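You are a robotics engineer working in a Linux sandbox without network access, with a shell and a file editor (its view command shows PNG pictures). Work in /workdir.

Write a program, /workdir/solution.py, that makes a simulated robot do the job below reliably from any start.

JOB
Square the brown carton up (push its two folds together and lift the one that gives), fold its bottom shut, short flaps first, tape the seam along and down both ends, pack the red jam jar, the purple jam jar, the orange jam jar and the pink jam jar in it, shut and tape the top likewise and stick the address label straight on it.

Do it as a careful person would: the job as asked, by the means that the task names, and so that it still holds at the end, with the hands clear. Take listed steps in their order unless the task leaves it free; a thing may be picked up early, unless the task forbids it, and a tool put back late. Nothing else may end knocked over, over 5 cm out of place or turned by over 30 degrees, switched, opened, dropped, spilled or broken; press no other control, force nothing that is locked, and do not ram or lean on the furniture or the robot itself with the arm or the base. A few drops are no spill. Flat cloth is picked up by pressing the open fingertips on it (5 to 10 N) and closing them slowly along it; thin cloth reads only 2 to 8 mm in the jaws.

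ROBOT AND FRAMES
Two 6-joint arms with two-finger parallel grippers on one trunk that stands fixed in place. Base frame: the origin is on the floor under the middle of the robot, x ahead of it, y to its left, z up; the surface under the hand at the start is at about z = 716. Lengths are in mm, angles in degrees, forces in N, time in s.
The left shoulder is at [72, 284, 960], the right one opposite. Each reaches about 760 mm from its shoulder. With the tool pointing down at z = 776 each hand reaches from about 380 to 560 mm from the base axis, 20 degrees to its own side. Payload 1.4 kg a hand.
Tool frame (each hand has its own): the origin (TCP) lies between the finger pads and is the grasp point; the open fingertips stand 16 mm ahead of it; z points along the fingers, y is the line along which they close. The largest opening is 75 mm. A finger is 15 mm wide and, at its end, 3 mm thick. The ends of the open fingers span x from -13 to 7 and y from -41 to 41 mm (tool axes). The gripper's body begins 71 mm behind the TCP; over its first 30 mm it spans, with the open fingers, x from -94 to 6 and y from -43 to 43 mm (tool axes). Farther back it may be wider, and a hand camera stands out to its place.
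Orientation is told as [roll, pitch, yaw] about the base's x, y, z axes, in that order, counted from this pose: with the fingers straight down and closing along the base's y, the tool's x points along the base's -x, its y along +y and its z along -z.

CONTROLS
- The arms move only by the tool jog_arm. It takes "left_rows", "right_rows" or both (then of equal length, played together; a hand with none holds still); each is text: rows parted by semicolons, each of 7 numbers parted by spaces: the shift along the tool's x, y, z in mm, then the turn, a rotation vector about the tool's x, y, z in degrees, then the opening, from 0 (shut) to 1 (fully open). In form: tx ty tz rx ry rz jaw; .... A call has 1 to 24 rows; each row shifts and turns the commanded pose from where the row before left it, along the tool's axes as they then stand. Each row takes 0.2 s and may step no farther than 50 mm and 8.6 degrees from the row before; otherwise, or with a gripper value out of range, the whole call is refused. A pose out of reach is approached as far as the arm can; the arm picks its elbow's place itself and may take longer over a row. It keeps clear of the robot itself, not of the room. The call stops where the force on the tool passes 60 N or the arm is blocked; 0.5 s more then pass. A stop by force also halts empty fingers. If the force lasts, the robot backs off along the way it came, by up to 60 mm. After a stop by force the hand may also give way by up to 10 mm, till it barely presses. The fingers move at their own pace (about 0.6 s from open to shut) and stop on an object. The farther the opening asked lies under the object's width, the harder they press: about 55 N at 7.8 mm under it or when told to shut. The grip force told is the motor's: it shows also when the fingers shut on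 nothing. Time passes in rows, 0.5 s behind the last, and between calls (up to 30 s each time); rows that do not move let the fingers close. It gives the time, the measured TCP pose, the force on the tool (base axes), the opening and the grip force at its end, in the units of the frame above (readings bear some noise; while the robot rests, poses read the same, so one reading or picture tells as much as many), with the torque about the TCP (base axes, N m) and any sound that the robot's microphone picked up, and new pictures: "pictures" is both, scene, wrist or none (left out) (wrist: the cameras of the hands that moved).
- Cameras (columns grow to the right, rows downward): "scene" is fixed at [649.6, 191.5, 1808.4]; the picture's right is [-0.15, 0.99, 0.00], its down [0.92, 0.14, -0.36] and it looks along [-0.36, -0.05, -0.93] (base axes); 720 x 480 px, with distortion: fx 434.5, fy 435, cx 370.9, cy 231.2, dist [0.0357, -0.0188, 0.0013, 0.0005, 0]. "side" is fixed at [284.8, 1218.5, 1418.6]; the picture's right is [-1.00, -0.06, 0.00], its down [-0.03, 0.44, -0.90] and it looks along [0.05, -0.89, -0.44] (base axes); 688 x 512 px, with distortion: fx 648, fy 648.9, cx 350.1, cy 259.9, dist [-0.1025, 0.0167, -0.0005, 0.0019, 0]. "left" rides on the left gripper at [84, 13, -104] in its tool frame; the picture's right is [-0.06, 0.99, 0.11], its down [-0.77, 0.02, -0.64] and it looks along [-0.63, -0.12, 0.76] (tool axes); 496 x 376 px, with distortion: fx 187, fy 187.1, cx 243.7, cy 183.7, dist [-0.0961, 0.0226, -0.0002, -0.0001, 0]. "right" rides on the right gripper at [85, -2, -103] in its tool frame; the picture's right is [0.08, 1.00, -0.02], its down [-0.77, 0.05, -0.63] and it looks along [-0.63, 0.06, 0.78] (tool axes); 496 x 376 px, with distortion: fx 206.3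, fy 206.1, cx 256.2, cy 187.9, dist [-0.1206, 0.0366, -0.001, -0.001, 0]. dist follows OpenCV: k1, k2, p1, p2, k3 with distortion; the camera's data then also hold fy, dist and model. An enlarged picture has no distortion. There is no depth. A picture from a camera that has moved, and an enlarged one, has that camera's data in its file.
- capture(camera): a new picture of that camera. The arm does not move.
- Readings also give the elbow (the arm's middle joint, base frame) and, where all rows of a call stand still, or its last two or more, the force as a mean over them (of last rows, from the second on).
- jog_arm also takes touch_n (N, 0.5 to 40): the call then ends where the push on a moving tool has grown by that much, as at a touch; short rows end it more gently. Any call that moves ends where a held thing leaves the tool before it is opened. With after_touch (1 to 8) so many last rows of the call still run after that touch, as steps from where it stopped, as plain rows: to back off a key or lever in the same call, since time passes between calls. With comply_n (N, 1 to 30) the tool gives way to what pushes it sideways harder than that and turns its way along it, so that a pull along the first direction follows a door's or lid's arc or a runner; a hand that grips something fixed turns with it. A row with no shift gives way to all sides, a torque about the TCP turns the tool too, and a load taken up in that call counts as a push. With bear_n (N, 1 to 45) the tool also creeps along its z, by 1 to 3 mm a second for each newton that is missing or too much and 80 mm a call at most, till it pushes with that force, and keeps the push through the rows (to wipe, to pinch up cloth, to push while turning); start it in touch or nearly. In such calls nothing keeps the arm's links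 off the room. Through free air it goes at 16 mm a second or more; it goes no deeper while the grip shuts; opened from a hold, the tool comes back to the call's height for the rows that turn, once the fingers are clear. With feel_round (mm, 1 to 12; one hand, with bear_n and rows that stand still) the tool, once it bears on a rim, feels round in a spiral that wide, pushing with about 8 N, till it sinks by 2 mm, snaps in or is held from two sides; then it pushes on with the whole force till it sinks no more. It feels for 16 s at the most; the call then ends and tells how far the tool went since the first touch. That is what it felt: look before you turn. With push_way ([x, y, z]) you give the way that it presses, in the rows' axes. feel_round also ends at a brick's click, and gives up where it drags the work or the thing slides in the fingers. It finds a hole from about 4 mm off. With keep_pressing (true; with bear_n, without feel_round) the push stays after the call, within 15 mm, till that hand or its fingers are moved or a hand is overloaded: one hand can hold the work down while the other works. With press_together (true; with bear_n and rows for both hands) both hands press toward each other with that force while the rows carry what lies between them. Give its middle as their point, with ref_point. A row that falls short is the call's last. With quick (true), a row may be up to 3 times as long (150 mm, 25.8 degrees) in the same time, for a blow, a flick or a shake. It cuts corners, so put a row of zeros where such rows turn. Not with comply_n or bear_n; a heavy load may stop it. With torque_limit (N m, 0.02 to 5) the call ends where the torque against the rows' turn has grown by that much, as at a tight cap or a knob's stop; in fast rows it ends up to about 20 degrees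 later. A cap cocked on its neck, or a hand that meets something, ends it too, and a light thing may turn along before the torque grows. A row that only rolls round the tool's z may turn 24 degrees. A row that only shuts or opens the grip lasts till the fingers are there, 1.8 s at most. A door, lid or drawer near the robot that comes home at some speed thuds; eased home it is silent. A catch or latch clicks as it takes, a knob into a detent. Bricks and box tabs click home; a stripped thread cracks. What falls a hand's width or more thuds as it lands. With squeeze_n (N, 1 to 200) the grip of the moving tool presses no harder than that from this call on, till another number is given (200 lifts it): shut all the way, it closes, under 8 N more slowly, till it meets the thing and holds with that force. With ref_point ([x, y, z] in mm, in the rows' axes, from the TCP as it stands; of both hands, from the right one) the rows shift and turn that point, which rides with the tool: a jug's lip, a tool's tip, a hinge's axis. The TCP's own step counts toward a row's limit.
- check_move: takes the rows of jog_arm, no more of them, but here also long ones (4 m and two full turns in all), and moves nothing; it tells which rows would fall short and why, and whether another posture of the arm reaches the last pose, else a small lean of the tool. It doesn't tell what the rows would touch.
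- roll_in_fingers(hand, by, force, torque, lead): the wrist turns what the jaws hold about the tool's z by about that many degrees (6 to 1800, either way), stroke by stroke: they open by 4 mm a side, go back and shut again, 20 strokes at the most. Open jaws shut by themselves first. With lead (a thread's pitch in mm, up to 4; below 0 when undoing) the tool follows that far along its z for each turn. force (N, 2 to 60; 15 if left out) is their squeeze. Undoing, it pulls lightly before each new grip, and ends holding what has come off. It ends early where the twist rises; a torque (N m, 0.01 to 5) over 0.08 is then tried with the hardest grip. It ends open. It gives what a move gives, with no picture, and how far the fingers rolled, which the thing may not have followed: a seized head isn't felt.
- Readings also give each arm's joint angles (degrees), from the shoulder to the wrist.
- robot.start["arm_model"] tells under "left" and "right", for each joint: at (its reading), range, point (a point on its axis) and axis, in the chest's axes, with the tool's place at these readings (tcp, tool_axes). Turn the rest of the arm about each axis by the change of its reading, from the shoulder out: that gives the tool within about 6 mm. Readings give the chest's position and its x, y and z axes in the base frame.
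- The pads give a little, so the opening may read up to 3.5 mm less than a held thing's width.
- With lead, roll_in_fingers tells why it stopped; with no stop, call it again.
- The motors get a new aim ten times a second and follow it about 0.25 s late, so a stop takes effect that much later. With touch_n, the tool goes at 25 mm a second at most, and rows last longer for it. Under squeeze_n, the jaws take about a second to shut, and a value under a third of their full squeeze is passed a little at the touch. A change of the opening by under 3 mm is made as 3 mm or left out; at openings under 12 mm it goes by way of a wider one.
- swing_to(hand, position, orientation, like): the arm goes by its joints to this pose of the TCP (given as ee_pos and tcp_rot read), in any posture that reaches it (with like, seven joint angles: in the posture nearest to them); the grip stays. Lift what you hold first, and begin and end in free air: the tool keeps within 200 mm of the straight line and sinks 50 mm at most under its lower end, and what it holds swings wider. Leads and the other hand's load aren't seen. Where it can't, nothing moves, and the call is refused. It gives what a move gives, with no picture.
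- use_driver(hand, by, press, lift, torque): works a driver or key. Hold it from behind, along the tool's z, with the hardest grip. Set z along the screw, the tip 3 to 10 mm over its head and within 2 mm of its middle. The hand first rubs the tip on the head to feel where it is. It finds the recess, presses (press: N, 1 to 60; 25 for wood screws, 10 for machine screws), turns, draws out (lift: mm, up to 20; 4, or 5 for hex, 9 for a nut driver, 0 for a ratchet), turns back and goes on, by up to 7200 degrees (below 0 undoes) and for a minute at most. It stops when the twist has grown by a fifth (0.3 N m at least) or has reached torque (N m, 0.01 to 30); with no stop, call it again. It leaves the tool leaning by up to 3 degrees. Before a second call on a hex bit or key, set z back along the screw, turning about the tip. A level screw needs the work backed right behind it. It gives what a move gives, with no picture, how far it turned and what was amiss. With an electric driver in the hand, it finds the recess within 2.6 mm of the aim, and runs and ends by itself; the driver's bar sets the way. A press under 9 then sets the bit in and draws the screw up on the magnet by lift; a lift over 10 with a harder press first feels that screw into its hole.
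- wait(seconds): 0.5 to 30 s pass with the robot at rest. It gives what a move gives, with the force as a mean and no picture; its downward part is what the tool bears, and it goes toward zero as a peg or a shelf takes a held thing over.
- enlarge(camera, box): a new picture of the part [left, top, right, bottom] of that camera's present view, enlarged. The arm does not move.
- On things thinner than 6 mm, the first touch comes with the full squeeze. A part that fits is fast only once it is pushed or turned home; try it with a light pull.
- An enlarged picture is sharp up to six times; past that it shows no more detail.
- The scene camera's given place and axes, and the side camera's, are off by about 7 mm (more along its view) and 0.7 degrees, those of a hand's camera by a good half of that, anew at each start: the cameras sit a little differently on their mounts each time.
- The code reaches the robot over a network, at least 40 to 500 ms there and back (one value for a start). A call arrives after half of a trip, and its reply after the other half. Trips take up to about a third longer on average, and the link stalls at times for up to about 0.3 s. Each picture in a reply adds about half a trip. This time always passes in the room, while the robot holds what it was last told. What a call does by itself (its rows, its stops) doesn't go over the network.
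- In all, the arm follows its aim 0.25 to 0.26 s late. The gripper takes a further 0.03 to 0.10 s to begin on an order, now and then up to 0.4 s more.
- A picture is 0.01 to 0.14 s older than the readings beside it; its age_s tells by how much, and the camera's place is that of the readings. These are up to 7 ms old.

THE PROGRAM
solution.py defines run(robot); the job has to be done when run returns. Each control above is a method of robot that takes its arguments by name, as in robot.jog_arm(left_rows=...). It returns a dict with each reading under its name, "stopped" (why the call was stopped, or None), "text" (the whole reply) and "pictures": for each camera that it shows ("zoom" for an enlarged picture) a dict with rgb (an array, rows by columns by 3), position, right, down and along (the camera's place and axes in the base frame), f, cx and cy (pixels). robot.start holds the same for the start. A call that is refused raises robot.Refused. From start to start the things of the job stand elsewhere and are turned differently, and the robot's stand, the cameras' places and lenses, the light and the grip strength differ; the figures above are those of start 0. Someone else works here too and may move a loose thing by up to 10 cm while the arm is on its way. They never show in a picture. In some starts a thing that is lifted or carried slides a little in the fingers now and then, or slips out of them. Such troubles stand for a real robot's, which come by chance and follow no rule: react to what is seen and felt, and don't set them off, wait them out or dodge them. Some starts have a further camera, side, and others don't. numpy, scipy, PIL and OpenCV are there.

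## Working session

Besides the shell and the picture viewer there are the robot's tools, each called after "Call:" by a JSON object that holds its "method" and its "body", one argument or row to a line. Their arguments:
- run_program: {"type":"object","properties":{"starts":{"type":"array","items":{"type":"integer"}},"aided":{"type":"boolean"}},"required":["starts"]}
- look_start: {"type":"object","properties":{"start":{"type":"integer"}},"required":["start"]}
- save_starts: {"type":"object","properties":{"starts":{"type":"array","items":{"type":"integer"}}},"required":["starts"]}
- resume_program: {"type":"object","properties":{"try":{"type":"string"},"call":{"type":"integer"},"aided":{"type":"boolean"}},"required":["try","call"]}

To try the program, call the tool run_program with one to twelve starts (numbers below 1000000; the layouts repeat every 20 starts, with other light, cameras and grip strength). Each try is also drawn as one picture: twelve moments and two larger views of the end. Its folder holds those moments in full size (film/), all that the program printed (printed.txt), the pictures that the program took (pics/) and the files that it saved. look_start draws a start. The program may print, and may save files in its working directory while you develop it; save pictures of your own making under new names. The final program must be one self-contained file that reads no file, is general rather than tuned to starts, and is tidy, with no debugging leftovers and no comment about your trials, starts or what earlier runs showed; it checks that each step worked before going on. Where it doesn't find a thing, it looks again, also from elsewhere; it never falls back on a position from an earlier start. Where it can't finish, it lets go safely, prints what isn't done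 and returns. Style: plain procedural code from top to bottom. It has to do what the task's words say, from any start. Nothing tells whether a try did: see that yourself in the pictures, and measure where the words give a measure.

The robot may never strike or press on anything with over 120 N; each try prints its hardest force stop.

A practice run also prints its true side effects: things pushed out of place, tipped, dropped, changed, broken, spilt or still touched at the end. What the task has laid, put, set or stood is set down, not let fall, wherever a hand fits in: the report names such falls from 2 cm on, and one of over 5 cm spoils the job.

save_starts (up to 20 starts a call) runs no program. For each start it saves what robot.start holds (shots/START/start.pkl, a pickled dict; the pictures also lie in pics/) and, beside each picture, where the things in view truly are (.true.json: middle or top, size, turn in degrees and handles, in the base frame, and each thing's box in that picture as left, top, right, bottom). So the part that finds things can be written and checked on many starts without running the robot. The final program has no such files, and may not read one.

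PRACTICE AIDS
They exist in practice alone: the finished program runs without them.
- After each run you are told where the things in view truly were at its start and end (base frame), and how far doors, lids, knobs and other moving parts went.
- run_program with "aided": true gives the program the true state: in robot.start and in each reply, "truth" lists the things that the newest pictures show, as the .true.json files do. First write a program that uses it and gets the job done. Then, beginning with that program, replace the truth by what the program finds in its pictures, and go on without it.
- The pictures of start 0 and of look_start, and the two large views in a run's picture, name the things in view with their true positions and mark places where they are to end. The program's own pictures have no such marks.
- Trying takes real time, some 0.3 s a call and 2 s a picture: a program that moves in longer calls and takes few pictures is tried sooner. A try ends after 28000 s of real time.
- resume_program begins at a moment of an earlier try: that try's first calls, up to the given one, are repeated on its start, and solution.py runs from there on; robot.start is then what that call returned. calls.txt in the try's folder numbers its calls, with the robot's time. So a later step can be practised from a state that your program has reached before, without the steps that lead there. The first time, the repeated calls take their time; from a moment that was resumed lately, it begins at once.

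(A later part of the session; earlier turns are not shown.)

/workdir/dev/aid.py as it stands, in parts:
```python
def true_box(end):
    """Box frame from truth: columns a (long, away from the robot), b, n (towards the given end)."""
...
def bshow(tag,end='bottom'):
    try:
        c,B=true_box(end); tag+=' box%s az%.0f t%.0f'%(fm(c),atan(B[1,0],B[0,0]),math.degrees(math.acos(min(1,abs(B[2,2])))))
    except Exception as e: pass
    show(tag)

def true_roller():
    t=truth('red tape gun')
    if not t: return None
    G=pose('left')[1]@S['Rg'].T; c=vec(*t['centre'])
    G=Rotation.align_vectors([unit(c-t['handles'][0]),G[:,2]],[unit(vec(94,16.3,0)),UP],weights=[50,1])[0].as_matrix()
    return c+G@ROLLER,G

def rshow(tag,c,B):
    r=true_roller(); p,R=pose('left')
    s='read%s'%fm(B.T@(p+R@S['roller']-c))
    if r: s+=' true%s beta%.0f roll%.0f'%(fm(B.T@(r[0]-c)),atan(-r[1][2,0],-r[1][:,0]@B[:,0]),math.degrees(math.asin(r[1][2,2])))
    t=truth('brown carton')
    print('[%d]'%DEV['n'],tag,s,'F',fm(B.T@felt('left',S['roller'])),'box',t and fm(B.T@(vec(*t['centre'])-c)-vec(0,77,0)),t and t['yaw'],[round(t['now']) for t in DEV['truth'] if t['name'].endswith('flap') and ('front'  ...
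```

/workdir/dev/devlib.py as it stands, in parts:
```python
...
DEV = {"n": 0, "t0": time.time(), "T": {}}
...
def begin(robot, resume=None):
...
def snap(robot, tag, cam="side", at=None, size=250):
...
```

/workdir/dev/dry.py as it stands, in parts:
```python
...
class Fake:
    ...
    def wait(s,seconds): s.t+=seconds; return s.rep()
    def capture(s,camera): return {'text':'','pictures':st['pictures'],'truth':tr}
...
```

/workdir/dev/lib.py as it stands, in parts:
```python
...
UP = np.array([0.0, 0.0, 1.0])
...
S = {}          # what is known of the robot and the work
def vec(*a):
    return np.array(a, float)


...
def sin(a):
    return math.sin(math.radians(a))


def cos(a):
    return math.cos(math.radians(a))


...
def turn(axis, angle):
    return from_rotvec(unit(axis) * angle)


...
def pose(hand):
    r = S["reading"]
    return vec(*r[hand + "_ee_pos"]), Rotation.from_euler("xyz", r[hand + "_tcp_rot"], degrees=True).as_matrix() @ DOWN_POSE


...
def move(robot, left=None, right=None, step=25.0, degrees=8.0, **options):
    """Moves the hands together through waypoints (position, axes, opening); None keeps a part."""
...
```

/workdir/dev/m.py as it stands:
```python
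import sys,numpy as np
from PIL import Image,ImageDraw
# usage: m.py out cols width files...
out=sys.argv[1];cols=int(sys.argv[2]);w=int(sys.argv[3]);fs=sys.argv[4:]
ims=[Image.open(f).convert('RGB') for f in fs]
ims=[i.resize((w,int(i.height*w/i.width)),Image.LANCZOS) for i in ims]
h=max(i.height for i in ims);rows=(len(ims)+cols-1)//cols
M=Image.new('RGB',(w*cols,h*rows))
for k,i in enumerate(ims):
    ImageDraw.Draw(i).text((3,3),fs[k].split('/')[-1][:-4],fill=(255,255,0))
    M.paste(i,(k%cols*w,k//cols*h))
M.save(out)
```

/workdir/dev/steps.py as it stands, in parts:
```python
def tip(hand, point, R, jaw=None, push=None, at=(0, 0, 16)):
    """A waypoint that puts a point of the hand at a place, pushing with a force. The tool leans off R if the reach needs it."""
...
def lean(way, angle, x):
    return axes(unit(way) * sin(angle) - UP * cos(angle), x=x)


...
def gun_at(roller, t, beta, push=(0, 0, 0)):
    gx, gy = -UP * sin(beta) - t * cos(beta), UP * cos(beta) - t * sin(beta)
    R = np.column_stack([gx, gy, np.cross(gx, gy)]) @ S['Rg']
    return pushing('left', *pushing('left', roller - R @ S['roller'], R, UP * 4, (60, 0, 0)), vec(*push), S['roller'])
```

View /workdir/start0/pics/000_scene.png

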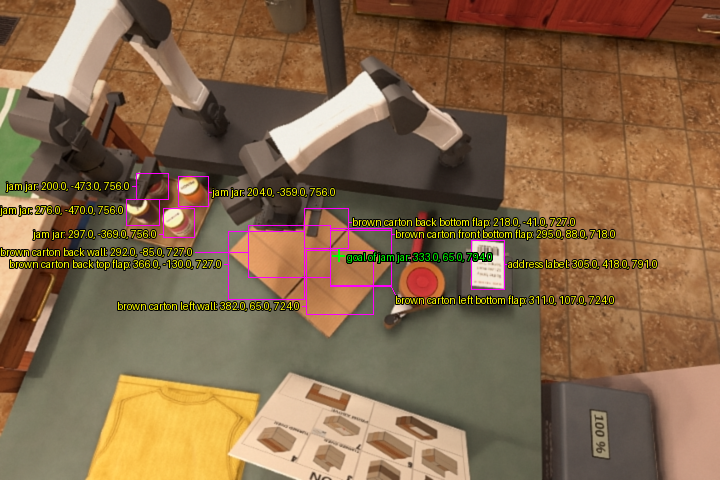

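```bash
cd /workdir && ./v 2 700 && ls out | head -50
```

```text
a.png
b.png
m0.png
m1.png
m2.png
m3.png
s.png
```

View /workdir/out/a.png

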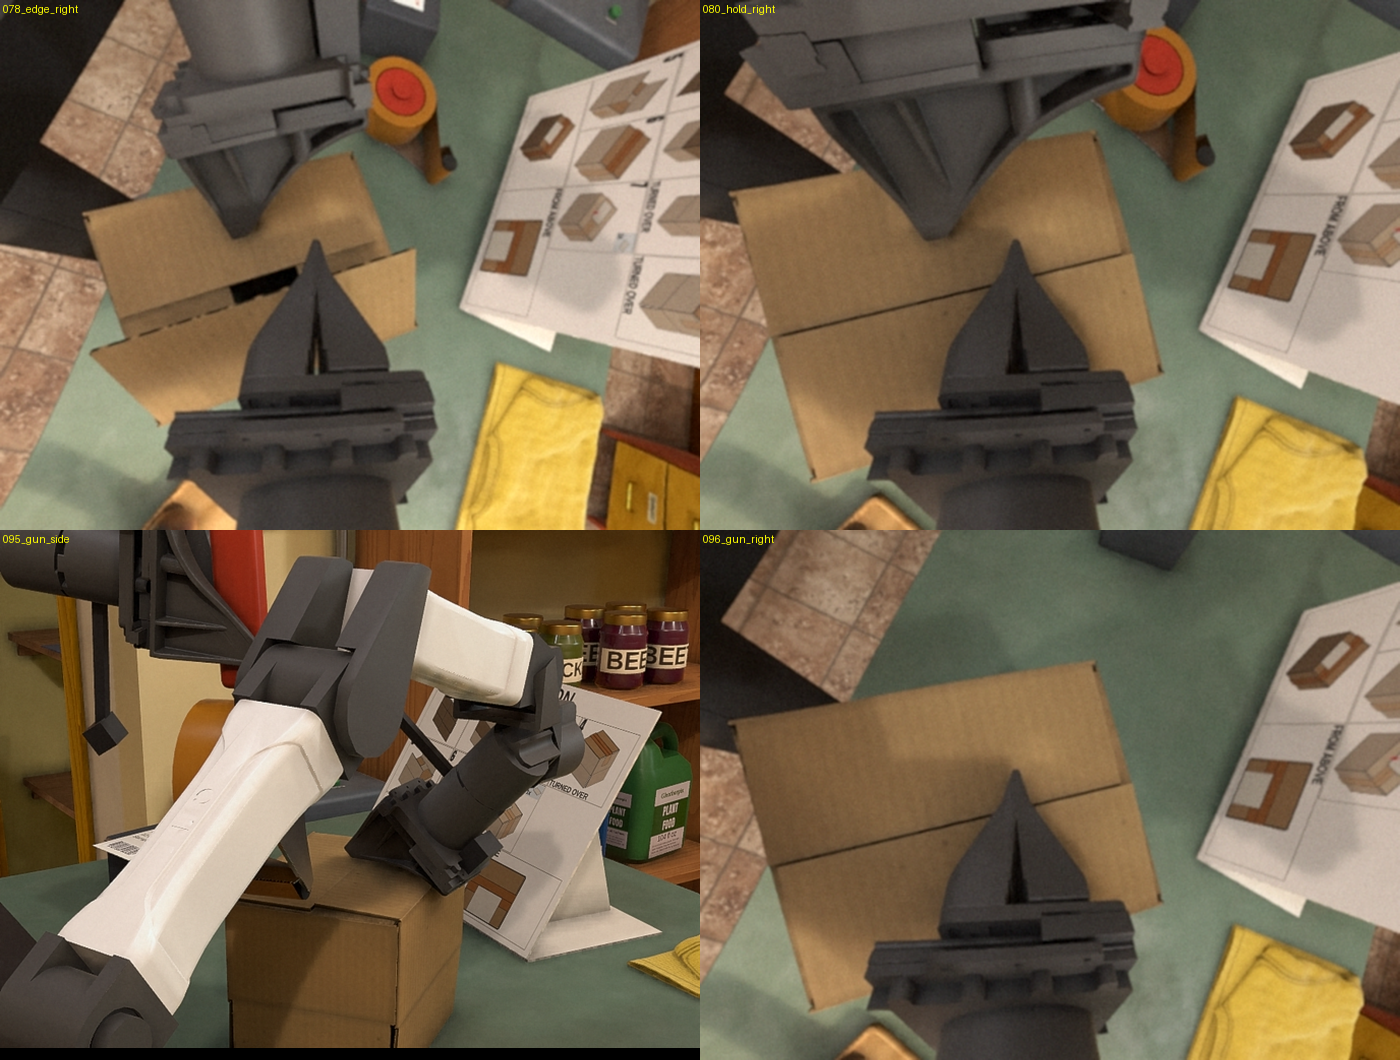

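```bash
cd /workdir && ls runs/*/my/*.png | grep -i -E "gun|plac|roll" | head -40; cat dev/gun0.py | head -60
```

```text
runs/004_start17/my/002_gun_left.png
runs/004_start17/my/003_gun_side.png
runs/004_start17/my/004_gun_side.png
runs/022_start8/my/019_rolled_side.png
runs/024_start8/my/023_rolled_side.png
runs/025_start8/my/023_rolled_side.png
runs/031_start8/my/092_gun_side.png
runs/031_start8/my/093_gun_right.png
runs/031_start8/my/094_gun_scene.png
runs/032_start8/my/095_gun_side.png
runs/032_start8/my/096_gun_right.png
runs/032_start8/my/097_gun_scene.png
runs/034_start8/my/095_gun_side.png
runs/034_start8/my/096_gun_right.png
runs/038_start8/my/095_gun_side.png
runs/038_start8/my/096_gun_right.png
import sys,json; sys.path.insert(0,'/workdir/dev')
from lib import *
from PIL import Image
cam={k:(np.array(v) if isinstance(v,list) else v) for k,v in json.load(open('runs/002_start2/pics/005_zoom.json')).items()}
im=np.array(Image.open('runs/002_start2/pics/005_zoom.png').convert('RGB'))
outs=[]
for z in (718+53,718+44,718+2):
    x,y=np.meshgrid(np.arange(-180,190,1/3),np.arange(90,-90,-1/3))
    uv=project(cam,np.stack([x+530,y+320,0*x+z],-1).reshape(-1,3)).reshape(*x.shape,2).astype(np.float32)
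    o=cv2.remap(im,uv[...,0],uv[...,1],cv2.INTER_CUBIC)
    for k in range(-180,190,20): o[::4,(k+180)*3]=(255,255,0); cv2.putText(o,str(k),((k+180)*3,12),0,.4,(255,255,255))
    for k in range(-80,90,20): o[(90-k)*3,::4]=(255,255,0); cv2.putText(o,str(k),(0,(90-k)*3),0,.4,(255,255,255))
    outs.append(o)
Image.fromarray(np.vstack(outs[:1])).save('/workdir/out/b.png')
```

```bash
cd /workdir && python3 dev/gun0.py && python3 dev/m.py out/a.png 2 700 out/b.png runs/004_start17/my/002_gun_left.png runs/004_start17/my/003_gun_side.png runs/004_start17/my/004_gun_side.png
```

```text
(no output)
```

View /workdir/out/a.png

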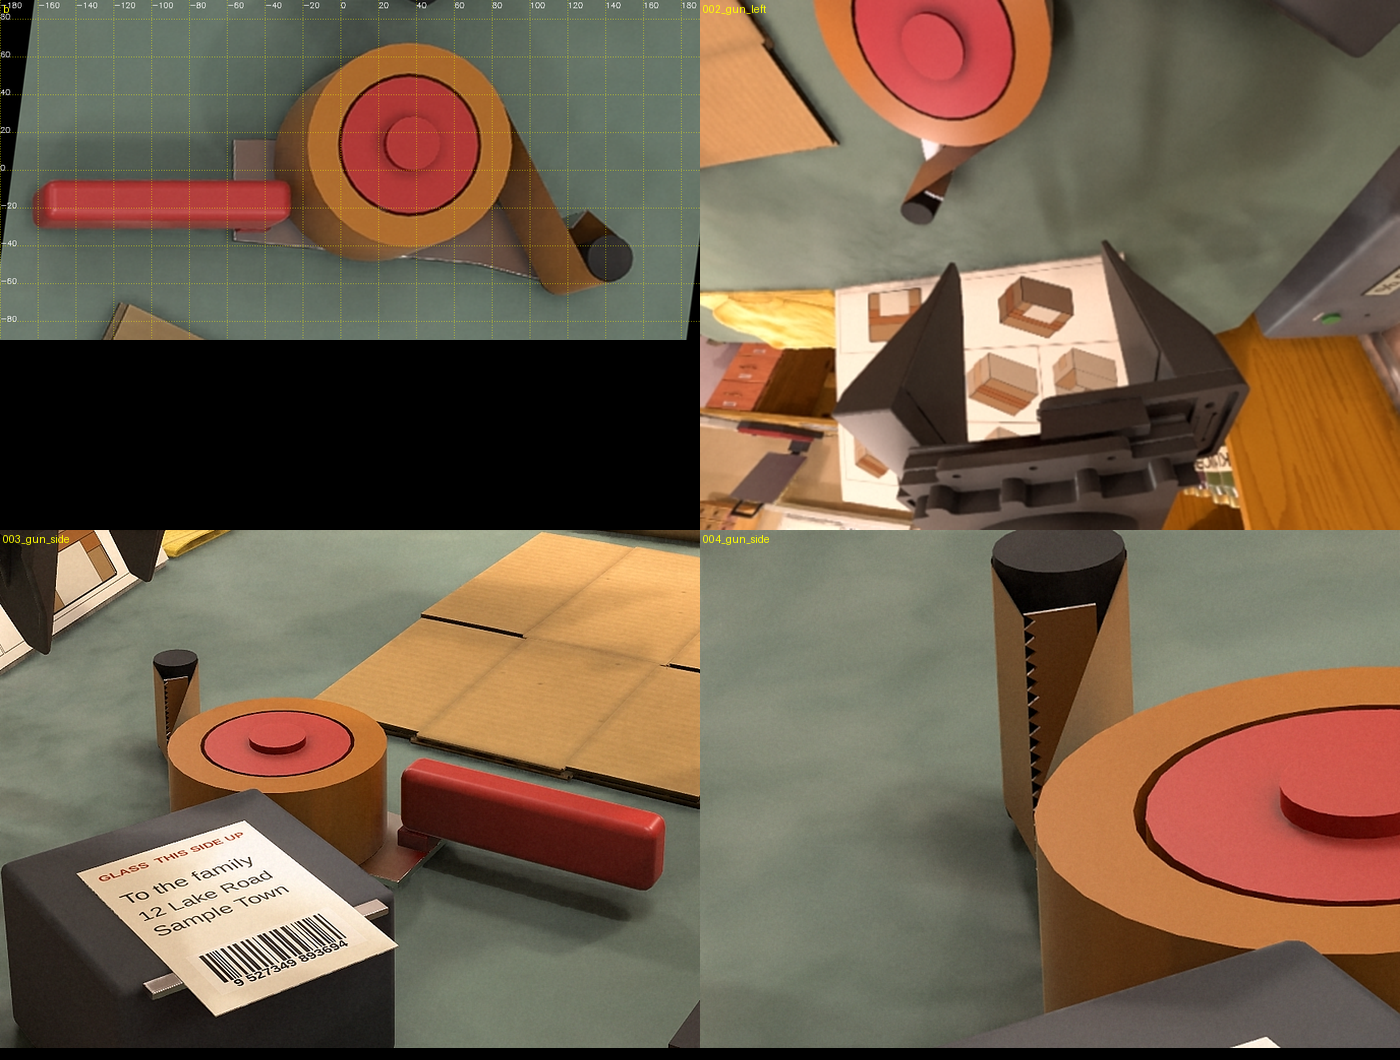

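```bash
cd /workdir && cat > dev/e13.py <<'EOF'
def run(robot):
    robot=begin(robot,('038_start8',94))
    robot.capture(camera='scene')
    c,B=true_box('bottom')
    a,b,_=B.T
    print(c,B)
    robot.capture(camera='left')
    r=true_roller(); p,R=pose('left')
    off=r[0]-(p+R@S['roller'])
    g=lambda x,z,beta,f=(0,0,0),y=-4: gun_at(c+B@vec(x,y,z)-off,a,beta,B@vec(*f))
    move(robot,left=[g(-135,40,86),g(-130,5,86)],step=12)
    rshow('low',c,B)
    move(robot,left=[g(-115.5,5,86,(6,0,0))],step=6)
    rshow('press',c,B)
    snap(robot,'press','side',c-a*100+UP*60,160)
    snap(robot,'press','left')
    move(robot,left=[g(-115.5,45,86,(6,0,2))],step=6)
    rshow('up',c,B)
    snap(robot,'up','side',c-a*100+UP*60,160)
    move(robot,left=[g(-103.5-12*cos(k),50+12*sin(k),86,(6*cos(k)+2*sin(k),0,-6*sin(k)+2*cos(k))) for k in (0,30,60,90)]+[g(-70,62,86,(2,0,-8))],step=6)
    rshow('over',c,B)
    snap(robot,'over','side',c-a*100+UP*60,160)
    snap(robot,'over','right')
    move(robot,left=[g(-30,62,80,(2,0,-8))],step=6)
    rshow('along',c,B)
    snap(robot,'along','side',c-a*100+UP*60,160)
    snap(robot,'along','right')
EOF
./mk dev/aid.py dev/steps.py dev/e13.py
```

```text
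(no output)
```

Call:
{"method": "resume_program", "body": {
  "try": "038_start8",
  "call": 94,
  "aided": true
}}

```text
start 8: the program ran to its end; ended at 322 s after 14 calls; force stops 0; side effects: jam carton front bottom is still touched; jam gun is still touched; jam carton back bottom is still touched; picture: runs/039_start8/film.png
truly, at the start (base frame, mm): brown carton middle [490.0, 56.0, 728.0], turned -92.0 degrees; jam jar middle [404.0, -410.0, 764.0], turned 81.0 degrees; brown carton inside top [448.0, 58.0, 805.0], turned -92.0 degrees; jam jar middle [425.0, -314.0, 764.0], turned 14.0 degrees; jam jar middle [522.0, -363.0, 764.0], turned -23.0 degrees; jam jar middle [469.0, -422.0, 764.0], turned -18.0 degrees; address label middle [417.0, 453.0, 802.0], turned -76.0 degrees; hand towel middle [326.0, -770.0, 887.0], its own corners [[190.0, -1007.0, 887.0], [488.0, -983.0, 887.0], [457.0, -541.0, 887.0], [159.0, -565.0, 887.0]], 100% lying open; soap bar drawer middle [352.0, -704.0, 782.0], slid to 0.0 (shut 0.0, open 270.0); label feeder middle [442.0, 459.0, 764.0], turned -76.0 degrees; red tape gun middle [457.0, 305.0, 755.0], turned -5.0 degrees; jar tray middle [469.0, -369.0, 733.0], turned -112.0 degrees; brown carton left bottom flap middle [408.0, 84.0, 735.0], turned to 0.0 degrees (shut 90.0, open 0.0)
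truly, at the end (base frame, mm): brown carton middle [386.0, 55.0, 850.0], turned -142.0 degrees; jam jar middle [404.0, -410.0, 764.0], turned 81.0 degrees; brown carton inside top [433.0, -5.0, 892.0], turned -142.0 degrees; jam jar middle [425.0, -314.0, 764.0], turned 14.0 degrees; jam jar middle [522.0, -363.0, 764.0], turned -23.0 degrees; jam jar middle [469.0, -422.0, 764.0], turned -18.0 degrees; address label middle [417.0, 453.0, 802.0], turned -76.0 degrees; brown carton left bottom flap middle [486.0, 35.0, 895.0], turned to 90.0 degrees (shut 90.0, open 0.0); brown carton front bottom flap middle [409.0, 25.0, 898.0], turned to 90.3 degrees (shut 90.0, open 0.0); brown carton back bottom flap middle [462.0, -32.0, 899.0], turned to 89.4 degrees (shut 90.0, open 0.0); red tape gun middle [388.0, -32.0, 1056.0], turned -106.0 degrees; brown carton right bottom flap middle [385.0, -42.0, 895.0], turned to 90.0 degrees (shut 90.0, open 0.0); brown carton left wall middle [515.0, 60.0, 850.0], turned to 92.1 degrees (shut 90.0, open 0.0); brown carton back wall middle [486.0, -62.0, 850.0], turned to 87.9 degrees (shut 90.0, open 0.0); brown carton right wall middle [356.0, -67.0, 850.0], turned to 92.1 degrees (shut 90.0, open 0.0); brown carton left top flap middle [515.0, 60.0, 768.0], turned to -0.0 degrees (shut 90.0, open 0.0)
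truly, parts that move: soap bar drawer slides from 0 (shut) to 270 (open) mm: 0 at the start, 0 to 0 on the way, 0 at the end; brown carton left bottom flap turns from 90 (shut) to 0 (open) degrees: 0 at the start, 0 to 94.5 on the way, 90 at the end; brown carton right bottom flap turns from 90 (shut) to 0 (open) degrees: -1.2 at the start, -1.2 to 101.2 on the way, 90 at the end; brown carton back bottom flap turns from 90 (shut) to 0 (open) degrees: -27.4 at the start, -27.4 to 90.3 on the way, 89.4 at the end; brown carton right wall turns from 90 (shut) to 0 (open) degrees: 70.9 at the start, 70.9 to 97.7 on the way, 92.1 at the end; brown carton back wall turns from 90 (shut) to 0 (open) degrees: 109.1 at the start, 82.3 to 109.1 on the way, 87.9 at the end; brown carton front bottom flap turns from 90 (shut) to 0 (open) degrees: 0 at the start, -2.9 to 90.3 on the way, 90.3 at the end; brown carton right top flap turns from 90 (shut) to 0 (open) degrees: 0.1 at the start, 0.1 to 0.1 on the way, 0.1 at the end
[433.2  -0.5 850.3] [[ 0.8 -0.6 -0. ]
 [ 0.6  0.8 -0. ]
 [ 0.  -0.   1. ]]
   [97] left hand out of reach, approached as far as the arm can: row 3 (row 3: the arm would meet the other arm; short by 11.0 mm and 0.0
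   [97] the right forearm leant on something, up to 7 N
[97] low read(-133,2,68) true(-134,2,77) beta91 roll-4 F (-0,-6,-2) box (-3,-5,-0) -142.0 [90, 88] []
   [98] left hand out of reach, approached as far as the arm can: row 1 (row 1: the arm would meet the other arm; short by 6.0 mm and 1.0 
   [98] the right forearm leant on something, up to 5 N
[98] press read(-133,2,68) true(-134,2,77) beta91 roll-4 F (-0,-6,-2) box (-3,-5,-0) -142.0 [90, 88] []
   [101] the right forearm leant on something, up to 6 N
[101] up read(-49,-7,64) true(-51,-5,74) beta98 roll-6 F (0,-2,2) box (-2,-4,-0) -142.0 [90, 88] []
   [103] heard: rip
[103] over read(-45,10,50) true(-45,7,62) beta94 roll-1 F (-0,-2,-6) box (-2,-4,-0) -142.0 [90, 90] []
   [106] heard: rip
[106] along read(-14,5,51) true(-14,-1,61) beta86 roll-2 F (-0,-1,-5) box (-2,-4,-0) -142.0 [90, 89] []
```

```bash
cd /workdir && ./v 2 700 'over|along'
```

```text
(no output)
```

View /workdir/out/a.png

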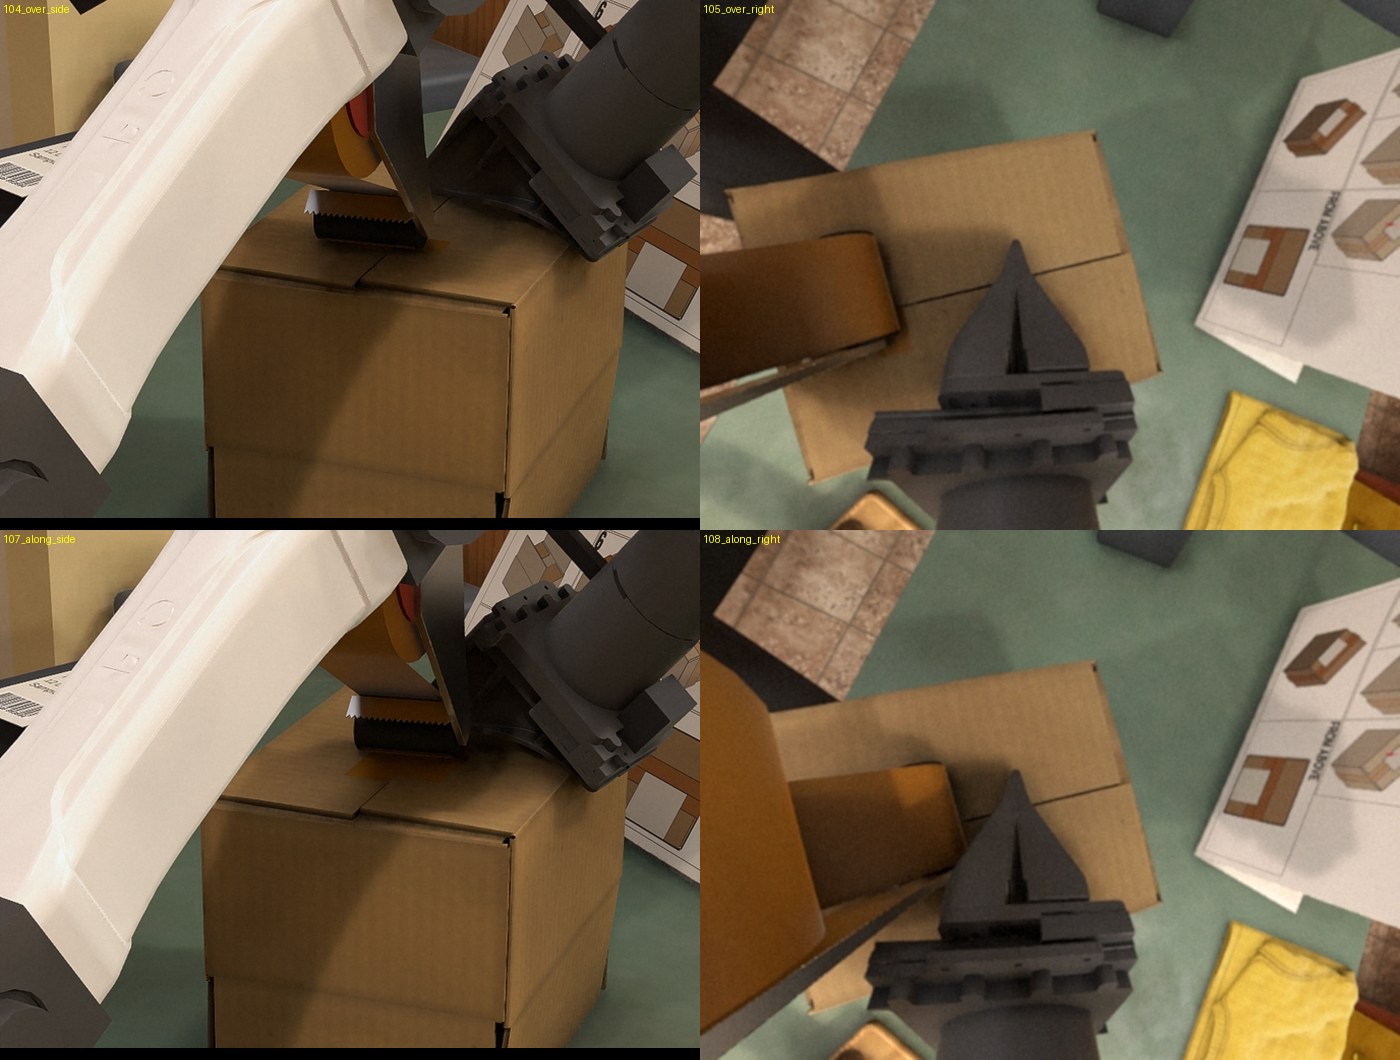

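```bash
cd /workdir && cat runs/039_start8/calls.txt | tail -16; cat > dev/e13.py <<'EOF'
def run(robot):
    robot=begin(robot,('039_start8',106))
    robot.capture(camera='scene')
    c,B=true_box('bottom')
    a,b,_=B.T
    p,R,_=S['aim']['left']
    move(robot,left=(p+UP*35,),step=6)
    rshow('lift',c,B)
    snap(robot,'lift','side',c-a*30+UP*60,110)
    move(robot,left=(p+UP*70,),step=6)
    rshow('lift',c,B)
    snap(robot,'lift','side',c-a*30+UP*60,110)
    snap(robot,'lift','right')
    q=S['aim']['right'][0]
    move(robot,right=tip('right',c+B@vec(40,-30,100),pose('right')[1]),step=10)
    rshow('free',c,B)
    robot.wait(seconds=3)
    rshow('free',c,B)
    snap(robot,'free','side',c-a*30+UP*60,110)
    snap(robot,'free','right')
    print(DEV['truth'])
EOF
./mk dev/aid.py dev/steps.py dev/e13.py
```

```text
93 301.6 s jog_arm
94 305.1 s jog_arm
95 305.2 s capture
96 305.6 s capture
97 306.9 s jog_arm
98 307.8 s jog_arm
99 307.9 s enlarge
100 308.4 s capture
101 311.7 s jog_arm
102 311.8 s enlarge
103 317.4 s jog_arm
104 317.5 s enlarge
105 318.0 s capture
106 320.9 s jog_arm
107 321.1 s enlarge
108 321.6 s capture
```

Call:
{"method": "resume_program", "body": {
  "try": "039_start8",
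  "call": 106,
  "aided": true
}}

```text
start 8: the program ran to its end; ended at 334 s after 10 calls; force stops 0; side effects: jam gun is still touched; picture: runs/040_start8/film.png
truly, at the start (base frame, mm): brown carton middle [490.0, 56.0, 728.0], turned -92.0 degrees; jam jar middle [404.0, -410.0, 764.0], turned 81.0 degrees; brown carton inside top [448.0, 58.0, 805.0], turned -92.0 degrees; jam jar middle [425.0, -314.0, 764.0], turned 14.0 degrees; jam jar middle [522.0, -363.0, 764.0], turned -23.0 degrees; jam jar middle [469.0, -422.0, 764.0], turned -18.0 degrees; address label middle [417.0, 453.0, 802.0], turned -76.0 degrees; hand towel middle [326.0, -770.0, 887.0], its own corners [[190.0, -1007.0, 887.0], [488.0, -983.0, 887.0], [457.0, -541.0, 887.0], [159.0, -565.0, 887.0]], 100% lying open; soap bar drawer middle [352.0, -704.0, 782.0], slid to 0.0 (shut 0.0, open 270.0); label feeder middle [442.0, 459.0, 764.0], turned -76.0 degrees; red tape gun middle [457.0, 305.0, 755.0], turned -5.0 degrees; jar tray middle [469.0, -369.0, 733.0], turned -112.0 degrees; brown carton left bottom flap middle [408.0, 84.0, 735.0], turned to 0.0 degrees (shut 90.0, open 0.0)
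truly, at the end (base frame, mm): brown carton middle [400.0, 42.0, 850.0], turned -146.0 degrees; jam jar middle [404.0, -410.0, 764.0], turned 81.0 degrees; brown carton inside top [443.0, -21.0, 893.0], turned -146.0 degrees; jam jar middle [425.0, -314.0, 764.0], turned 14.0 degrees; jam jar middle [522.0, -363.0, 764.0], turned -23.0 degrees; jam jar middle [469.0, -422.0, 764.0], turned -18.0 degrees; address label middle [417.0, 453.0, 802.0], turned -76.0 degrees; brown carton left bottom flap middle [499.0, 15.0, 895.0], turned to 89.7 degrees (shut 90.0, open 0.0); brown carton back bottom flap middle [469.0, -50.0, 899.0], turned to 90.0 degrees (shut 90.0, open 0.0); red tape gun middle [373.0, -11.0, 1057.0], turned 156.0 degrees; brown carton front bottom flap middle [421.0, 11.0, 899.0], turned to 90.0 degrees (shut 90.0, open 0.0); brown carton left wall middle [529.0, 38.0, 850.0], turned to 92.1 degrees (shut 90.0, open 0.0); brown carton right bottom flap middle [392.0, -54.0, 895.0], turned to 89.7 degrees (shut 90.0, open 0.0); brown carton back wall middle [491.0, -81.0, 850.0], turned to 87.9 degrees (shut 90.0, open 0.0); brown carton right wall middle [361.0, -77.0, 850.0], turned to 92.1 degrees (shut 90.0, open 0.0); brown carton back top flap middle [490.0, -80.0, 764.0], turned to 1.9 degrees (shut 90.0, open 0.0)
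truly, parts that move: soap bar drawer slides from 0 (shut) to 270 (open) mm: 0 at the start, 0 to 0 on the way, 0 at the end; brown carton left bottom flap turns from 90 (shut) to 0 (open) degrees: 0 at the start, 0 to 90 on the way, 89.7 at the end; brown carton front bottom flap turns from 90 (shut) to 0 (open) degrees: 90.1 at the start, 90 to 90.3 on the way, 90 at the end; brown carton back bottom flap turns from 90 (shut) to 0 (open) degrees: 88.1 at the start, 88.1 to 90.2 on the way, 90 at the end; brown carton right bottom flap turns from 90 (shut) to 0 (open) degrees: 89.8 at the start, 89.7 to 90 on the way, 89.7 at the end; brown carton left wall turns from 90 (shut) to 0 (open) degrees: 92.2 at the start, 92.1 to 92.2 on the way, 92.1 at the end; brown carton back wall turns from 90 (shut) to 0 (open) degrees: 87.8 at the start, 87.8 to 87.9 on the way, 87.9 at the end; brown carton right wall turns from 90 (shut) to 0 (open) degrees: 92.2 at the start, 92.1 to 92.2 on the way, 92.1 at the end
side', 'top': [443.0, -21.0, 893.0], 'size': [188.0, 138.0], 'yaw': -146.0}, {'name': 'jam jar', 'centre': [425.0, -314.0, 764.0], 'size': [50.0, 50.0, 65.0], 'yaw': 14.0, 'tilt': 0, 'foot_top_z': [732.0, 797.0]}, {'name': 'jam jar', 'centre': [522.0, -363.0, 764.0], 'size': [50.0, 50.0, 65.0], 'yaw': -23.0, 'tilt': 0, 'foot_top_z': [732.0, 797.0]}, {'name': 'jam jar', 'centre': [469.0, -422.0, 764.0], 'size': [50.0, 50.0, 65.0], 'yaw': -18.0, 'tilt': 0, 'foot_top_z': [732.0, 797.0]}, {'name': 'address label', 'centre': [417.0, 453.0, 802.0], 'size': [76.0, 114.0, 0.0], 'yaw': -76.0, 'tilt': 0, 'foot_top_z': [801.0, 802.0]}, {'name': 'brown carton left bottom flap', 'centre': [499.0, 15.0, 895.0], 'handles': [[489.0, -22.0, 895.0]], 'moves': 'turns', 'axis': [0.59, -0.8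, 0.0], 'pivot': [529.0, 38.0, 895.0], 'now': 89.7, 'shut_open': [90.0, 0.0]}, {'name': 'brown carton back bottom flap', 'centre': [469.0, -50.0, 899.0], 'handles': [[426.0, -44.0, 899.0]], 'moves': 'turns', 'axis': [-0.83, -0.56, 0.0], 'pivot': [491.0, -81.0, 899.0], 'now': 90.0, 'shut_open': [90.0, 0.0]}, {'name': 'red tape gun', 'centre': [373.0, -11.0, 1057.0], 'size': [307.0, 125.0, 58.0], 'yaw': 156.0, 'tilt': 79, 'foot_top_z': [897.0, 1218.0], 'handles': [[403.0, -7.0, 1148.0]]}, {'name': 'brown carton front bottom flap', 'centre': [421.0, 11.0, 899.0], 'handles': [[465.0, 4.0, 899.0]], 'moves': 'turns', 'axis': [0.83, 0.56, 0.0], 'pivot': [400.0, 42.0, 899.0], 'now': 90.0, 'shut_open': [90.0, 0.0]}, {'name': 'brown carton left wall', 'centre': [529.0, 38.0, 850.0], 'moves': 'turns', 'axis': [0.0, 0.0, 1.0], 'pivot': [573.0, -24.0, 850.0], 'now': 92.1, 'shut_open': [90.0, 0.0]}, {'name': 'brown carton right bottom flap', 'centre': [392.0, -54.0, 895.0], 'handles': [[402.0, -17.0, 895.0]], 'moves': 'turns', 'axis': [-0.59, 0.8, 0.0], 'pivot': [361.0, -77.0, 895.0], 'now': 89.7, 'shut_open': [90.0, 0.0]}, {'name': 'brown carton back wall', 'centre': [491.0, -81.0, 850.0], 'moves': 'turns', 'axis': [0.0, 0.0, 1.0], 'pivot': [407.0, -136.0, 850.0], 'now': 87.9, 'shut_open': [90.0, 0.0]}, {'name': 'brown carton right wall', 'centre': [361.0, -77.0, 850.0], 'moves': 'turns', 'axis': [0.0, 0.0, 1.0], 'pivot': [318.0, -16.0, 850.0], 'now': 92.1, 'shut_open': [90.0, 0.0]}, {'name': 'brown carton back top flap', 'centre': [490.0, -80.0, 764.0], 'handles': [[490.0, -80.0, 734.0]], 'moves': 'turns', 'axis': [0.83, 0.56, 0.0], 'pivot': [491.0, -81.0, 802.0], 'now': 1.9, 'shut_open': [90.0, 0.0]}]
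```

```bash
cd /workdir && ./v 3 560
```

```text
(no output)
```

View /workdir/out/a.png

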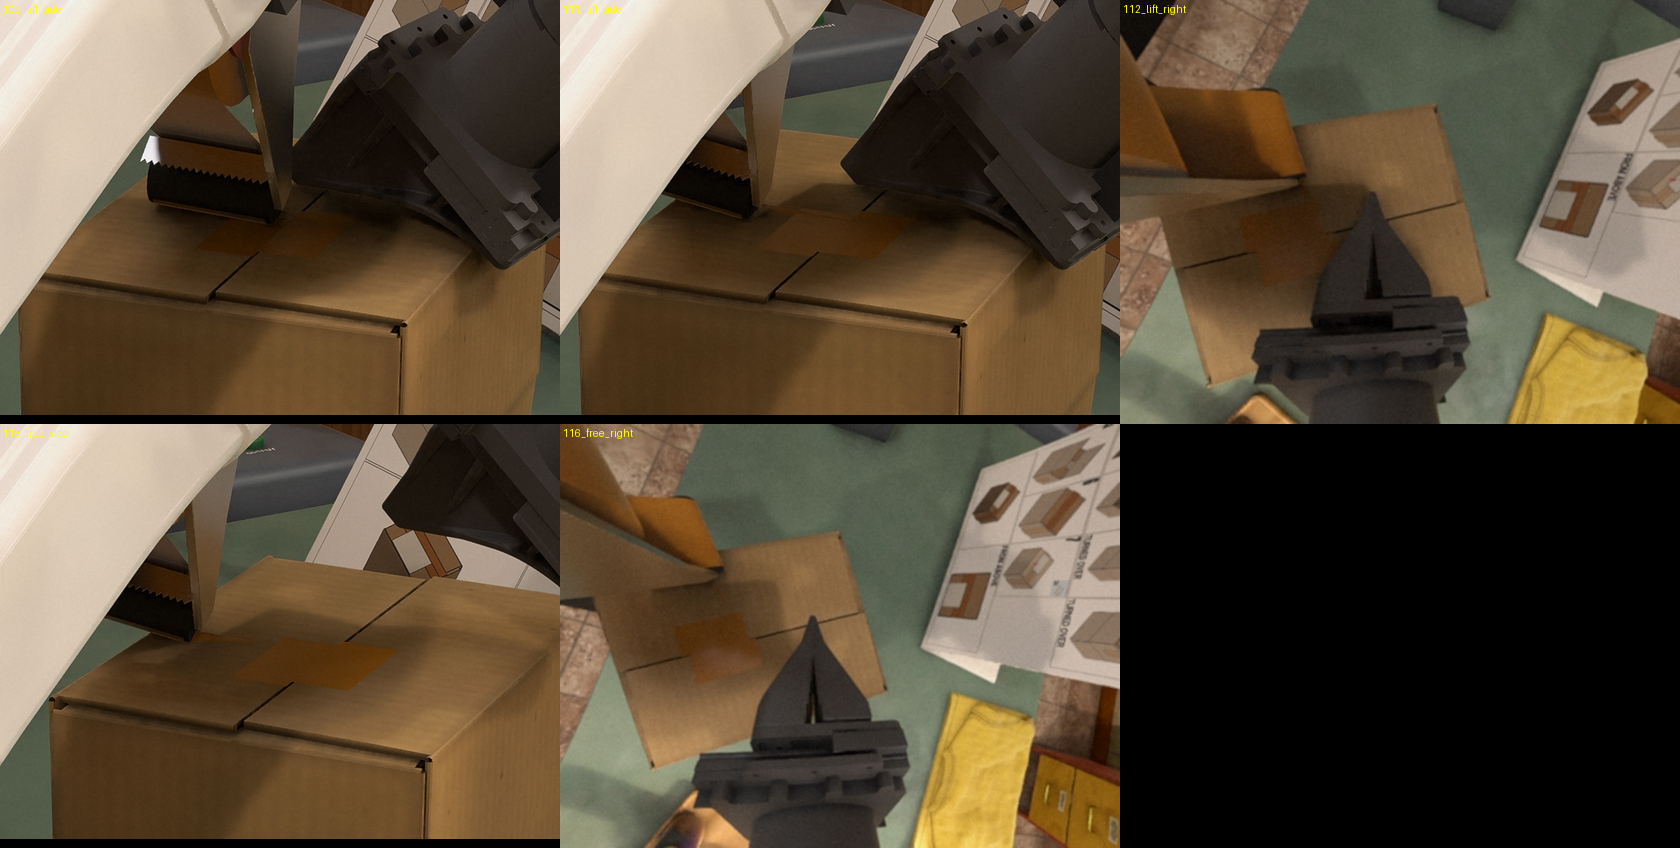

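```bash
cd /workdir && cut -c1-250 runs/040_start8/printed.txt
```

```text
[108] lift read(-15,34,54) true(-14,30,62) beta85 roll4 F (-1,0,-1) box (-3,0,-0) -142.0 [90, 90, -1] []
[110] lift read(-22,67,59) true(-20,64,63) beta83 roll11 F (-0,-1,2) box (-3,0,-0) -142.0 [90, 90, -1] []
[113] free read(-22,66,59) true(-18,62,63) beta84 roll11 F (-0,-1,2) box (0,-19,-0) -146.0 [90, 90, 2] []
[114] free read(-22,66,59) true(-18,62,63) beta84 roll11 F (-0,-1,2) box (0,-19,-0) -146.0 [90, 90, 2] []
[{'name': 'brown carton', 'centre': [400.0, 42.0, 850.0], 'size': [200.0, 96.0, 4.0], 'yaw': -146.0, 'tilt': 90, 'foot_top_z': [802.0, 899.0]}, {'name': 'jam jar', 'centre': [404.0, -410.0, 764.0], 'size': [50.0, 50.0, 65.0], 'yaw': 81.0, 'tilt': 0, 
```

View /workdir/runs/040_start8/my/115_free_side.png

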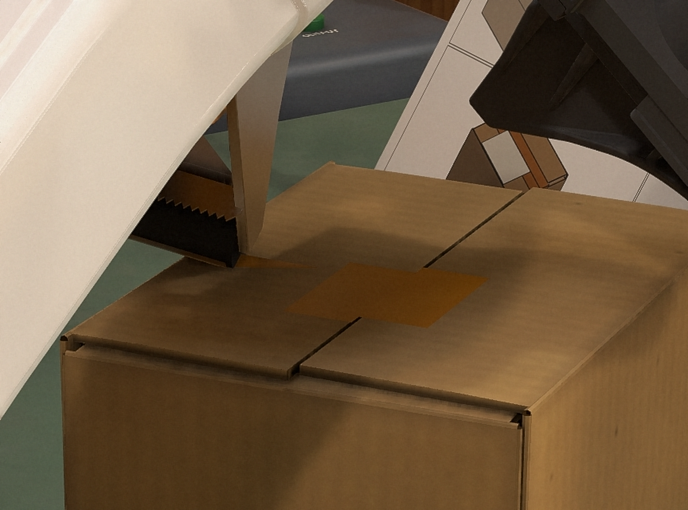

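```bash
cd /workdir && cat > dev/e13.py <<'EOF'
def run(robot):
    robot=begin(robot,('039_start8',106))
    robot.capture(camera='scene')
    c,B=true_box('bottom')
    a,b,_=B.T
    robot.capture(camera='left')
    r=true_roller(); p,R=pose('left')
    off=r[0]-(p+R@S['roller'])
    g=lambda x,z,beta,f=(0,0,0),y=0: gun_at(c+B@vec(x,y,z)-off,a,beta,B@vec(*f))
    w = turn(UP, 78) @ a
    RH = lean(w, 48, w)
    p,R=pose('right'); h=p+R@vec(-10,0,7)
    H=lambda x,y,z,f: tip('right',h+B@vec(x,y,z),RH,0.0,-UP*f,(-10,0,7))
    move(robot,right=[H(0,0,0,0),H(0,0,15,0),H(-30,-55,15,0),H(-30,-55,0,0),H(-30,-55,0,14)],step=8)
    rshow('aside',c,B); bshow('aside')
    for x,beta in ((30,70),(70,50),(100,32)):
        move(robot,left=g(x,62,beta,(0.5,0,-6)),step=8,degrees=3)
        rshow('along',c,B)
    r=true_roller(); p,R=pose('left')
    off=r[0]-(p+R@S['roller'])
    snap(robot,'end','side',c+a*60+UP*60,130)
    snap(robot,'end','right')
    move(robot,left=[g(103.5+12*sin(k),50+12*cos(k),30,(-5*sin(k),0,-5*cos(k))) for k in (0,30,60,90)],step=8)
    rshow('corner',c,B)
    move(robot,left=g(115.5,5,30,(-5,0,-0.5)),step=8)
    rshow('wall',c,B)
    snap(robot,'wall','scene',c+a*100+UP*30,130)
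    for beta in (38,46,54,62):
        move(robot,left=g(115.5,5,beta,(-5,0,-0.5)),step=8,degrees=3)
        rshow('tilt',c,B)
    snap(robot,'tilt','scene',c+a*100+UP*30,130)
    move(robot,left=[g(115.5,5,50),g(150,10,40),g(150,80,40)],step=8)
    rshow('off',c,B)
    snap(robot,'off','scene',c+a*100+UP*30,130)
    snap(robot,'off','side',c+a*60+UP*60,130)
    snap(robot,'off','right')
EOF
./mk dev/aid.py dev/steps.py dev/e13.py
```

```text
(no output)
```

Call:
{"method": "resume_program", "body": {
  "try": "039_start8",
  "call": 106,
  "aided": true
}}

```text
start 8: the program ran to its end; ended at 359 s after 22 calls; force stops 0; side effects: jam carton back bottom is still touched; jam gun is still touched; picture: runs/041_start8/film.png
truly, at the start (base frame, mm): brown carton middle [490.0, 56.0, 728.0], turned -92.0 degrees; jam jar middle [404.0, -410.0, 764.0], turned 81.0 degrees; brown carton inside top [448.0, 58.0, 805.0], turned -92.0 degrees; jam jar middle [425.0, -314.0, 764.0], turned 14.0 degrees; jam jar middle [522.0, -363.0, 764.0], turned -23.0 degrees; jam jar middle [469.0, -422.0, 764.0], turned -18.0 degrees; address label middle [417.0, 453.0, 802.0], turned -76.0 degrees; hand towel middle [326.0, -770.0, 887.0], its own corners [[190.0, -1007.0, 887.0], [488.0, -983.0, 887.0], [457.0, -541.0, 887.0], [159.0, -565.0, 887.0]], 100% lying open; soap bar drawer middle [352.0, -704.0, 782.0], slid to 0.0 (shut 0.0, open 270.0); label feeder middle [442.0, 459.0, 764.0], turned -76.0 degrees; red tape gun middle [457.0, 305.0, 755.0], turned -5.0 degrees; jar tray middle [469.0, -369.0, 733.0], turned -112.0 degrees; brown carton left bottom flap middle [408.0, 84.0, 735.0], turned to 0.0 degrees (shut 90.0, open 0.0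)
truly, at the end (base frame, mm): brown carton middle [384.0, 56.0, 850.0], turned -142.0 degrees; jam jar middle [404.0, -410.0, 764.0], turned 81.0 degrees; brown carton inside top [432.0, -4.0, 892.0], turned -142.0 degrees; jam jar middle [425.0, -314.0, 764.0], turned 14.0 degrees; jam jar middle [522.0, -363.0, 764.0], turned -23.0 degrees; jam jar middle [469.0, -422.0, 764.0], turned -18.0 degrees; address label middle [417.0, 453.0, 802.0], turned -76.0 degrees; brown carton back bottom flap middle [461.0, -31.0, 898.0], turned to 90.3 degrees (shut 90.0, open 0.0); brown carton back wall middle [484.0, -60.0, 850.0], turned to 87.9 degrees (shut 90.0, open 0.0); red tape gun middle [607.0, 138.0, 1058.0], turned -138.0 degrees; brown carton left bottom flap middle [485.0, 36.0, 895.0], turned to 90.0 degrees (shut 90.0, open 0.0); brown carton right bottom flap middle [384.0, -41.0, 895.0], turned to 90.0 degrees (shut 90.0, open 0.0); brown carton front bottom flap middle [408.0, 26.0, 898.0], turned to 90.3 degrees (shut 90.0, open 0.0); brown carton left wall middle [514.0, 61.0, 850.0], turned to 92.1 degrees (shut 90.0, open 0.0); brown carton right wall middle [355.0, -66.0, 850.0], turned to 92.1 degrees (shut 90.0, open 0.0); brown carton back top flap middle [482.0, -58.0, 764.0], turned to 5.1 degrees (shut 90.0, open 0.0)
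truly, parts that move: soap bar drawer slides from 0 (shut) to 270 (open) mm: 0 at the start, 0 to 0 on the way, 0 at the end; brown carton left bottom flap turns from 90 (shut) to 0 (open) degrees: 0 at the start, 0 to 90 on the way, 90 at the end; brown carton front bottom flap turns from 90 (shut) to 0 (open) degrees: 90.3 at the start, 90.3 to 90.3 on the way, 90.3 at the end; brown carton back bottom flap turns from 90 (shut) to 0 (open) degrees: 89.4 at the start, 89.4 to 90.3 on the way, 90.3 at the end; brown carton right bottom flap turns from 90 (shut) to 0 (open) degrees: 90 at the start, 90 to 90 on the way, 90 at the end; brown carton left wall turns from 90 (shut) to 0 (open) degrees: 92.1 at the start, 92.1 to 92.1 on the way, 92.1 at the end; brown carton back wall turns from 90 (shut) to 0 (open) degrees: 87.9 at the start, 87.9 to 87.9 on the way, 87.9 at the end; brown carton right wall turns from 90 (shut) to 0 (open) degrees: 92.1 at the start, 92.1 to 92.1 on the way, 92.1 at the end
[110] aside read(-13,9,51) true(-11,4,62) beta87 roll-2 F (-0,-1,-5) box (-3,2,-0) -142.0 [90, 90, 5] []
[110 330s/27s] aside box(434,-2,850) az38 t0 | bbf=90 fbf=90 lbf=90 rbf=90 btf=5 bw=88 lw=92 rw=92  L(427,-29,1087) F(1,-1,-4) g22 R(471,-35,910) F(-1,1,-13) g0
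   [111] heard: rip, rip
[111] along read(29,8,56) true(32,1,62) beta75 roll-3 F (-0,-2,-4) box (-3,2,-0) -142.0 [90, 90, 5] []
   [112] heard: rip, rip
[112] along read(70,3,62) true(70,-4,63) beta55 roll-3 F (1,0,-3) box (-3,2,-0) -142.0 [90, 90, 5] []
   [113] heard: rip
[113] along read(95,6,67) true(90,2,64) beta36 roll-1 F (2,1,-4) box (-3,2,-0) -142.0 [90, 90, 5] []
[116] corner read(83,18,74) true(80,13,66) beta29 roll0 F (1,1,3) box (-3,2,-0) -142.0 [90, 90, 5] []
   [117] heard: rip
[117] wall read(69,21,70) true(65,15,62) beta23 roll1 F (1,1,-4) box (-3,2,-0) -142.0 [90, 90, 5] []
   [119] heard: rip
[119] tilt read(57,23,70) true(52,19,64) beta28 roll0 F (0,1,-5) box (-3,2,-0) -142.0 [90, 90, 5] []
[120] tilt read(51,23,68) true(50,18,63) beta37 roll-0 F (1,0,-5) box (-3,2,-0) -142.0 [90, 90, 5] []
   [121] heard: rip
[121] tilt read(45,20,66) true(45,13,62) beta46 roll-2 F (1,-0,-6) box (-3,2,-0) -142.0 [90, 90, 5] []
[122] tilt read(43,13,63) true(44,8,63) beta55 roll-3 F (1,-1,-6) box (-3,2,-0) -142.0 [90, 90, 5] []
   [124] heard: rip
[125] off read(157,5,78) true(157,-0,73) beta45 roll-1 F (1,0,5) box (-3,2,-0) -142.0 [90, 90, 5] []
```

```bash
cd /workdir && ./v 3 560
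```

```text
(no output)
```

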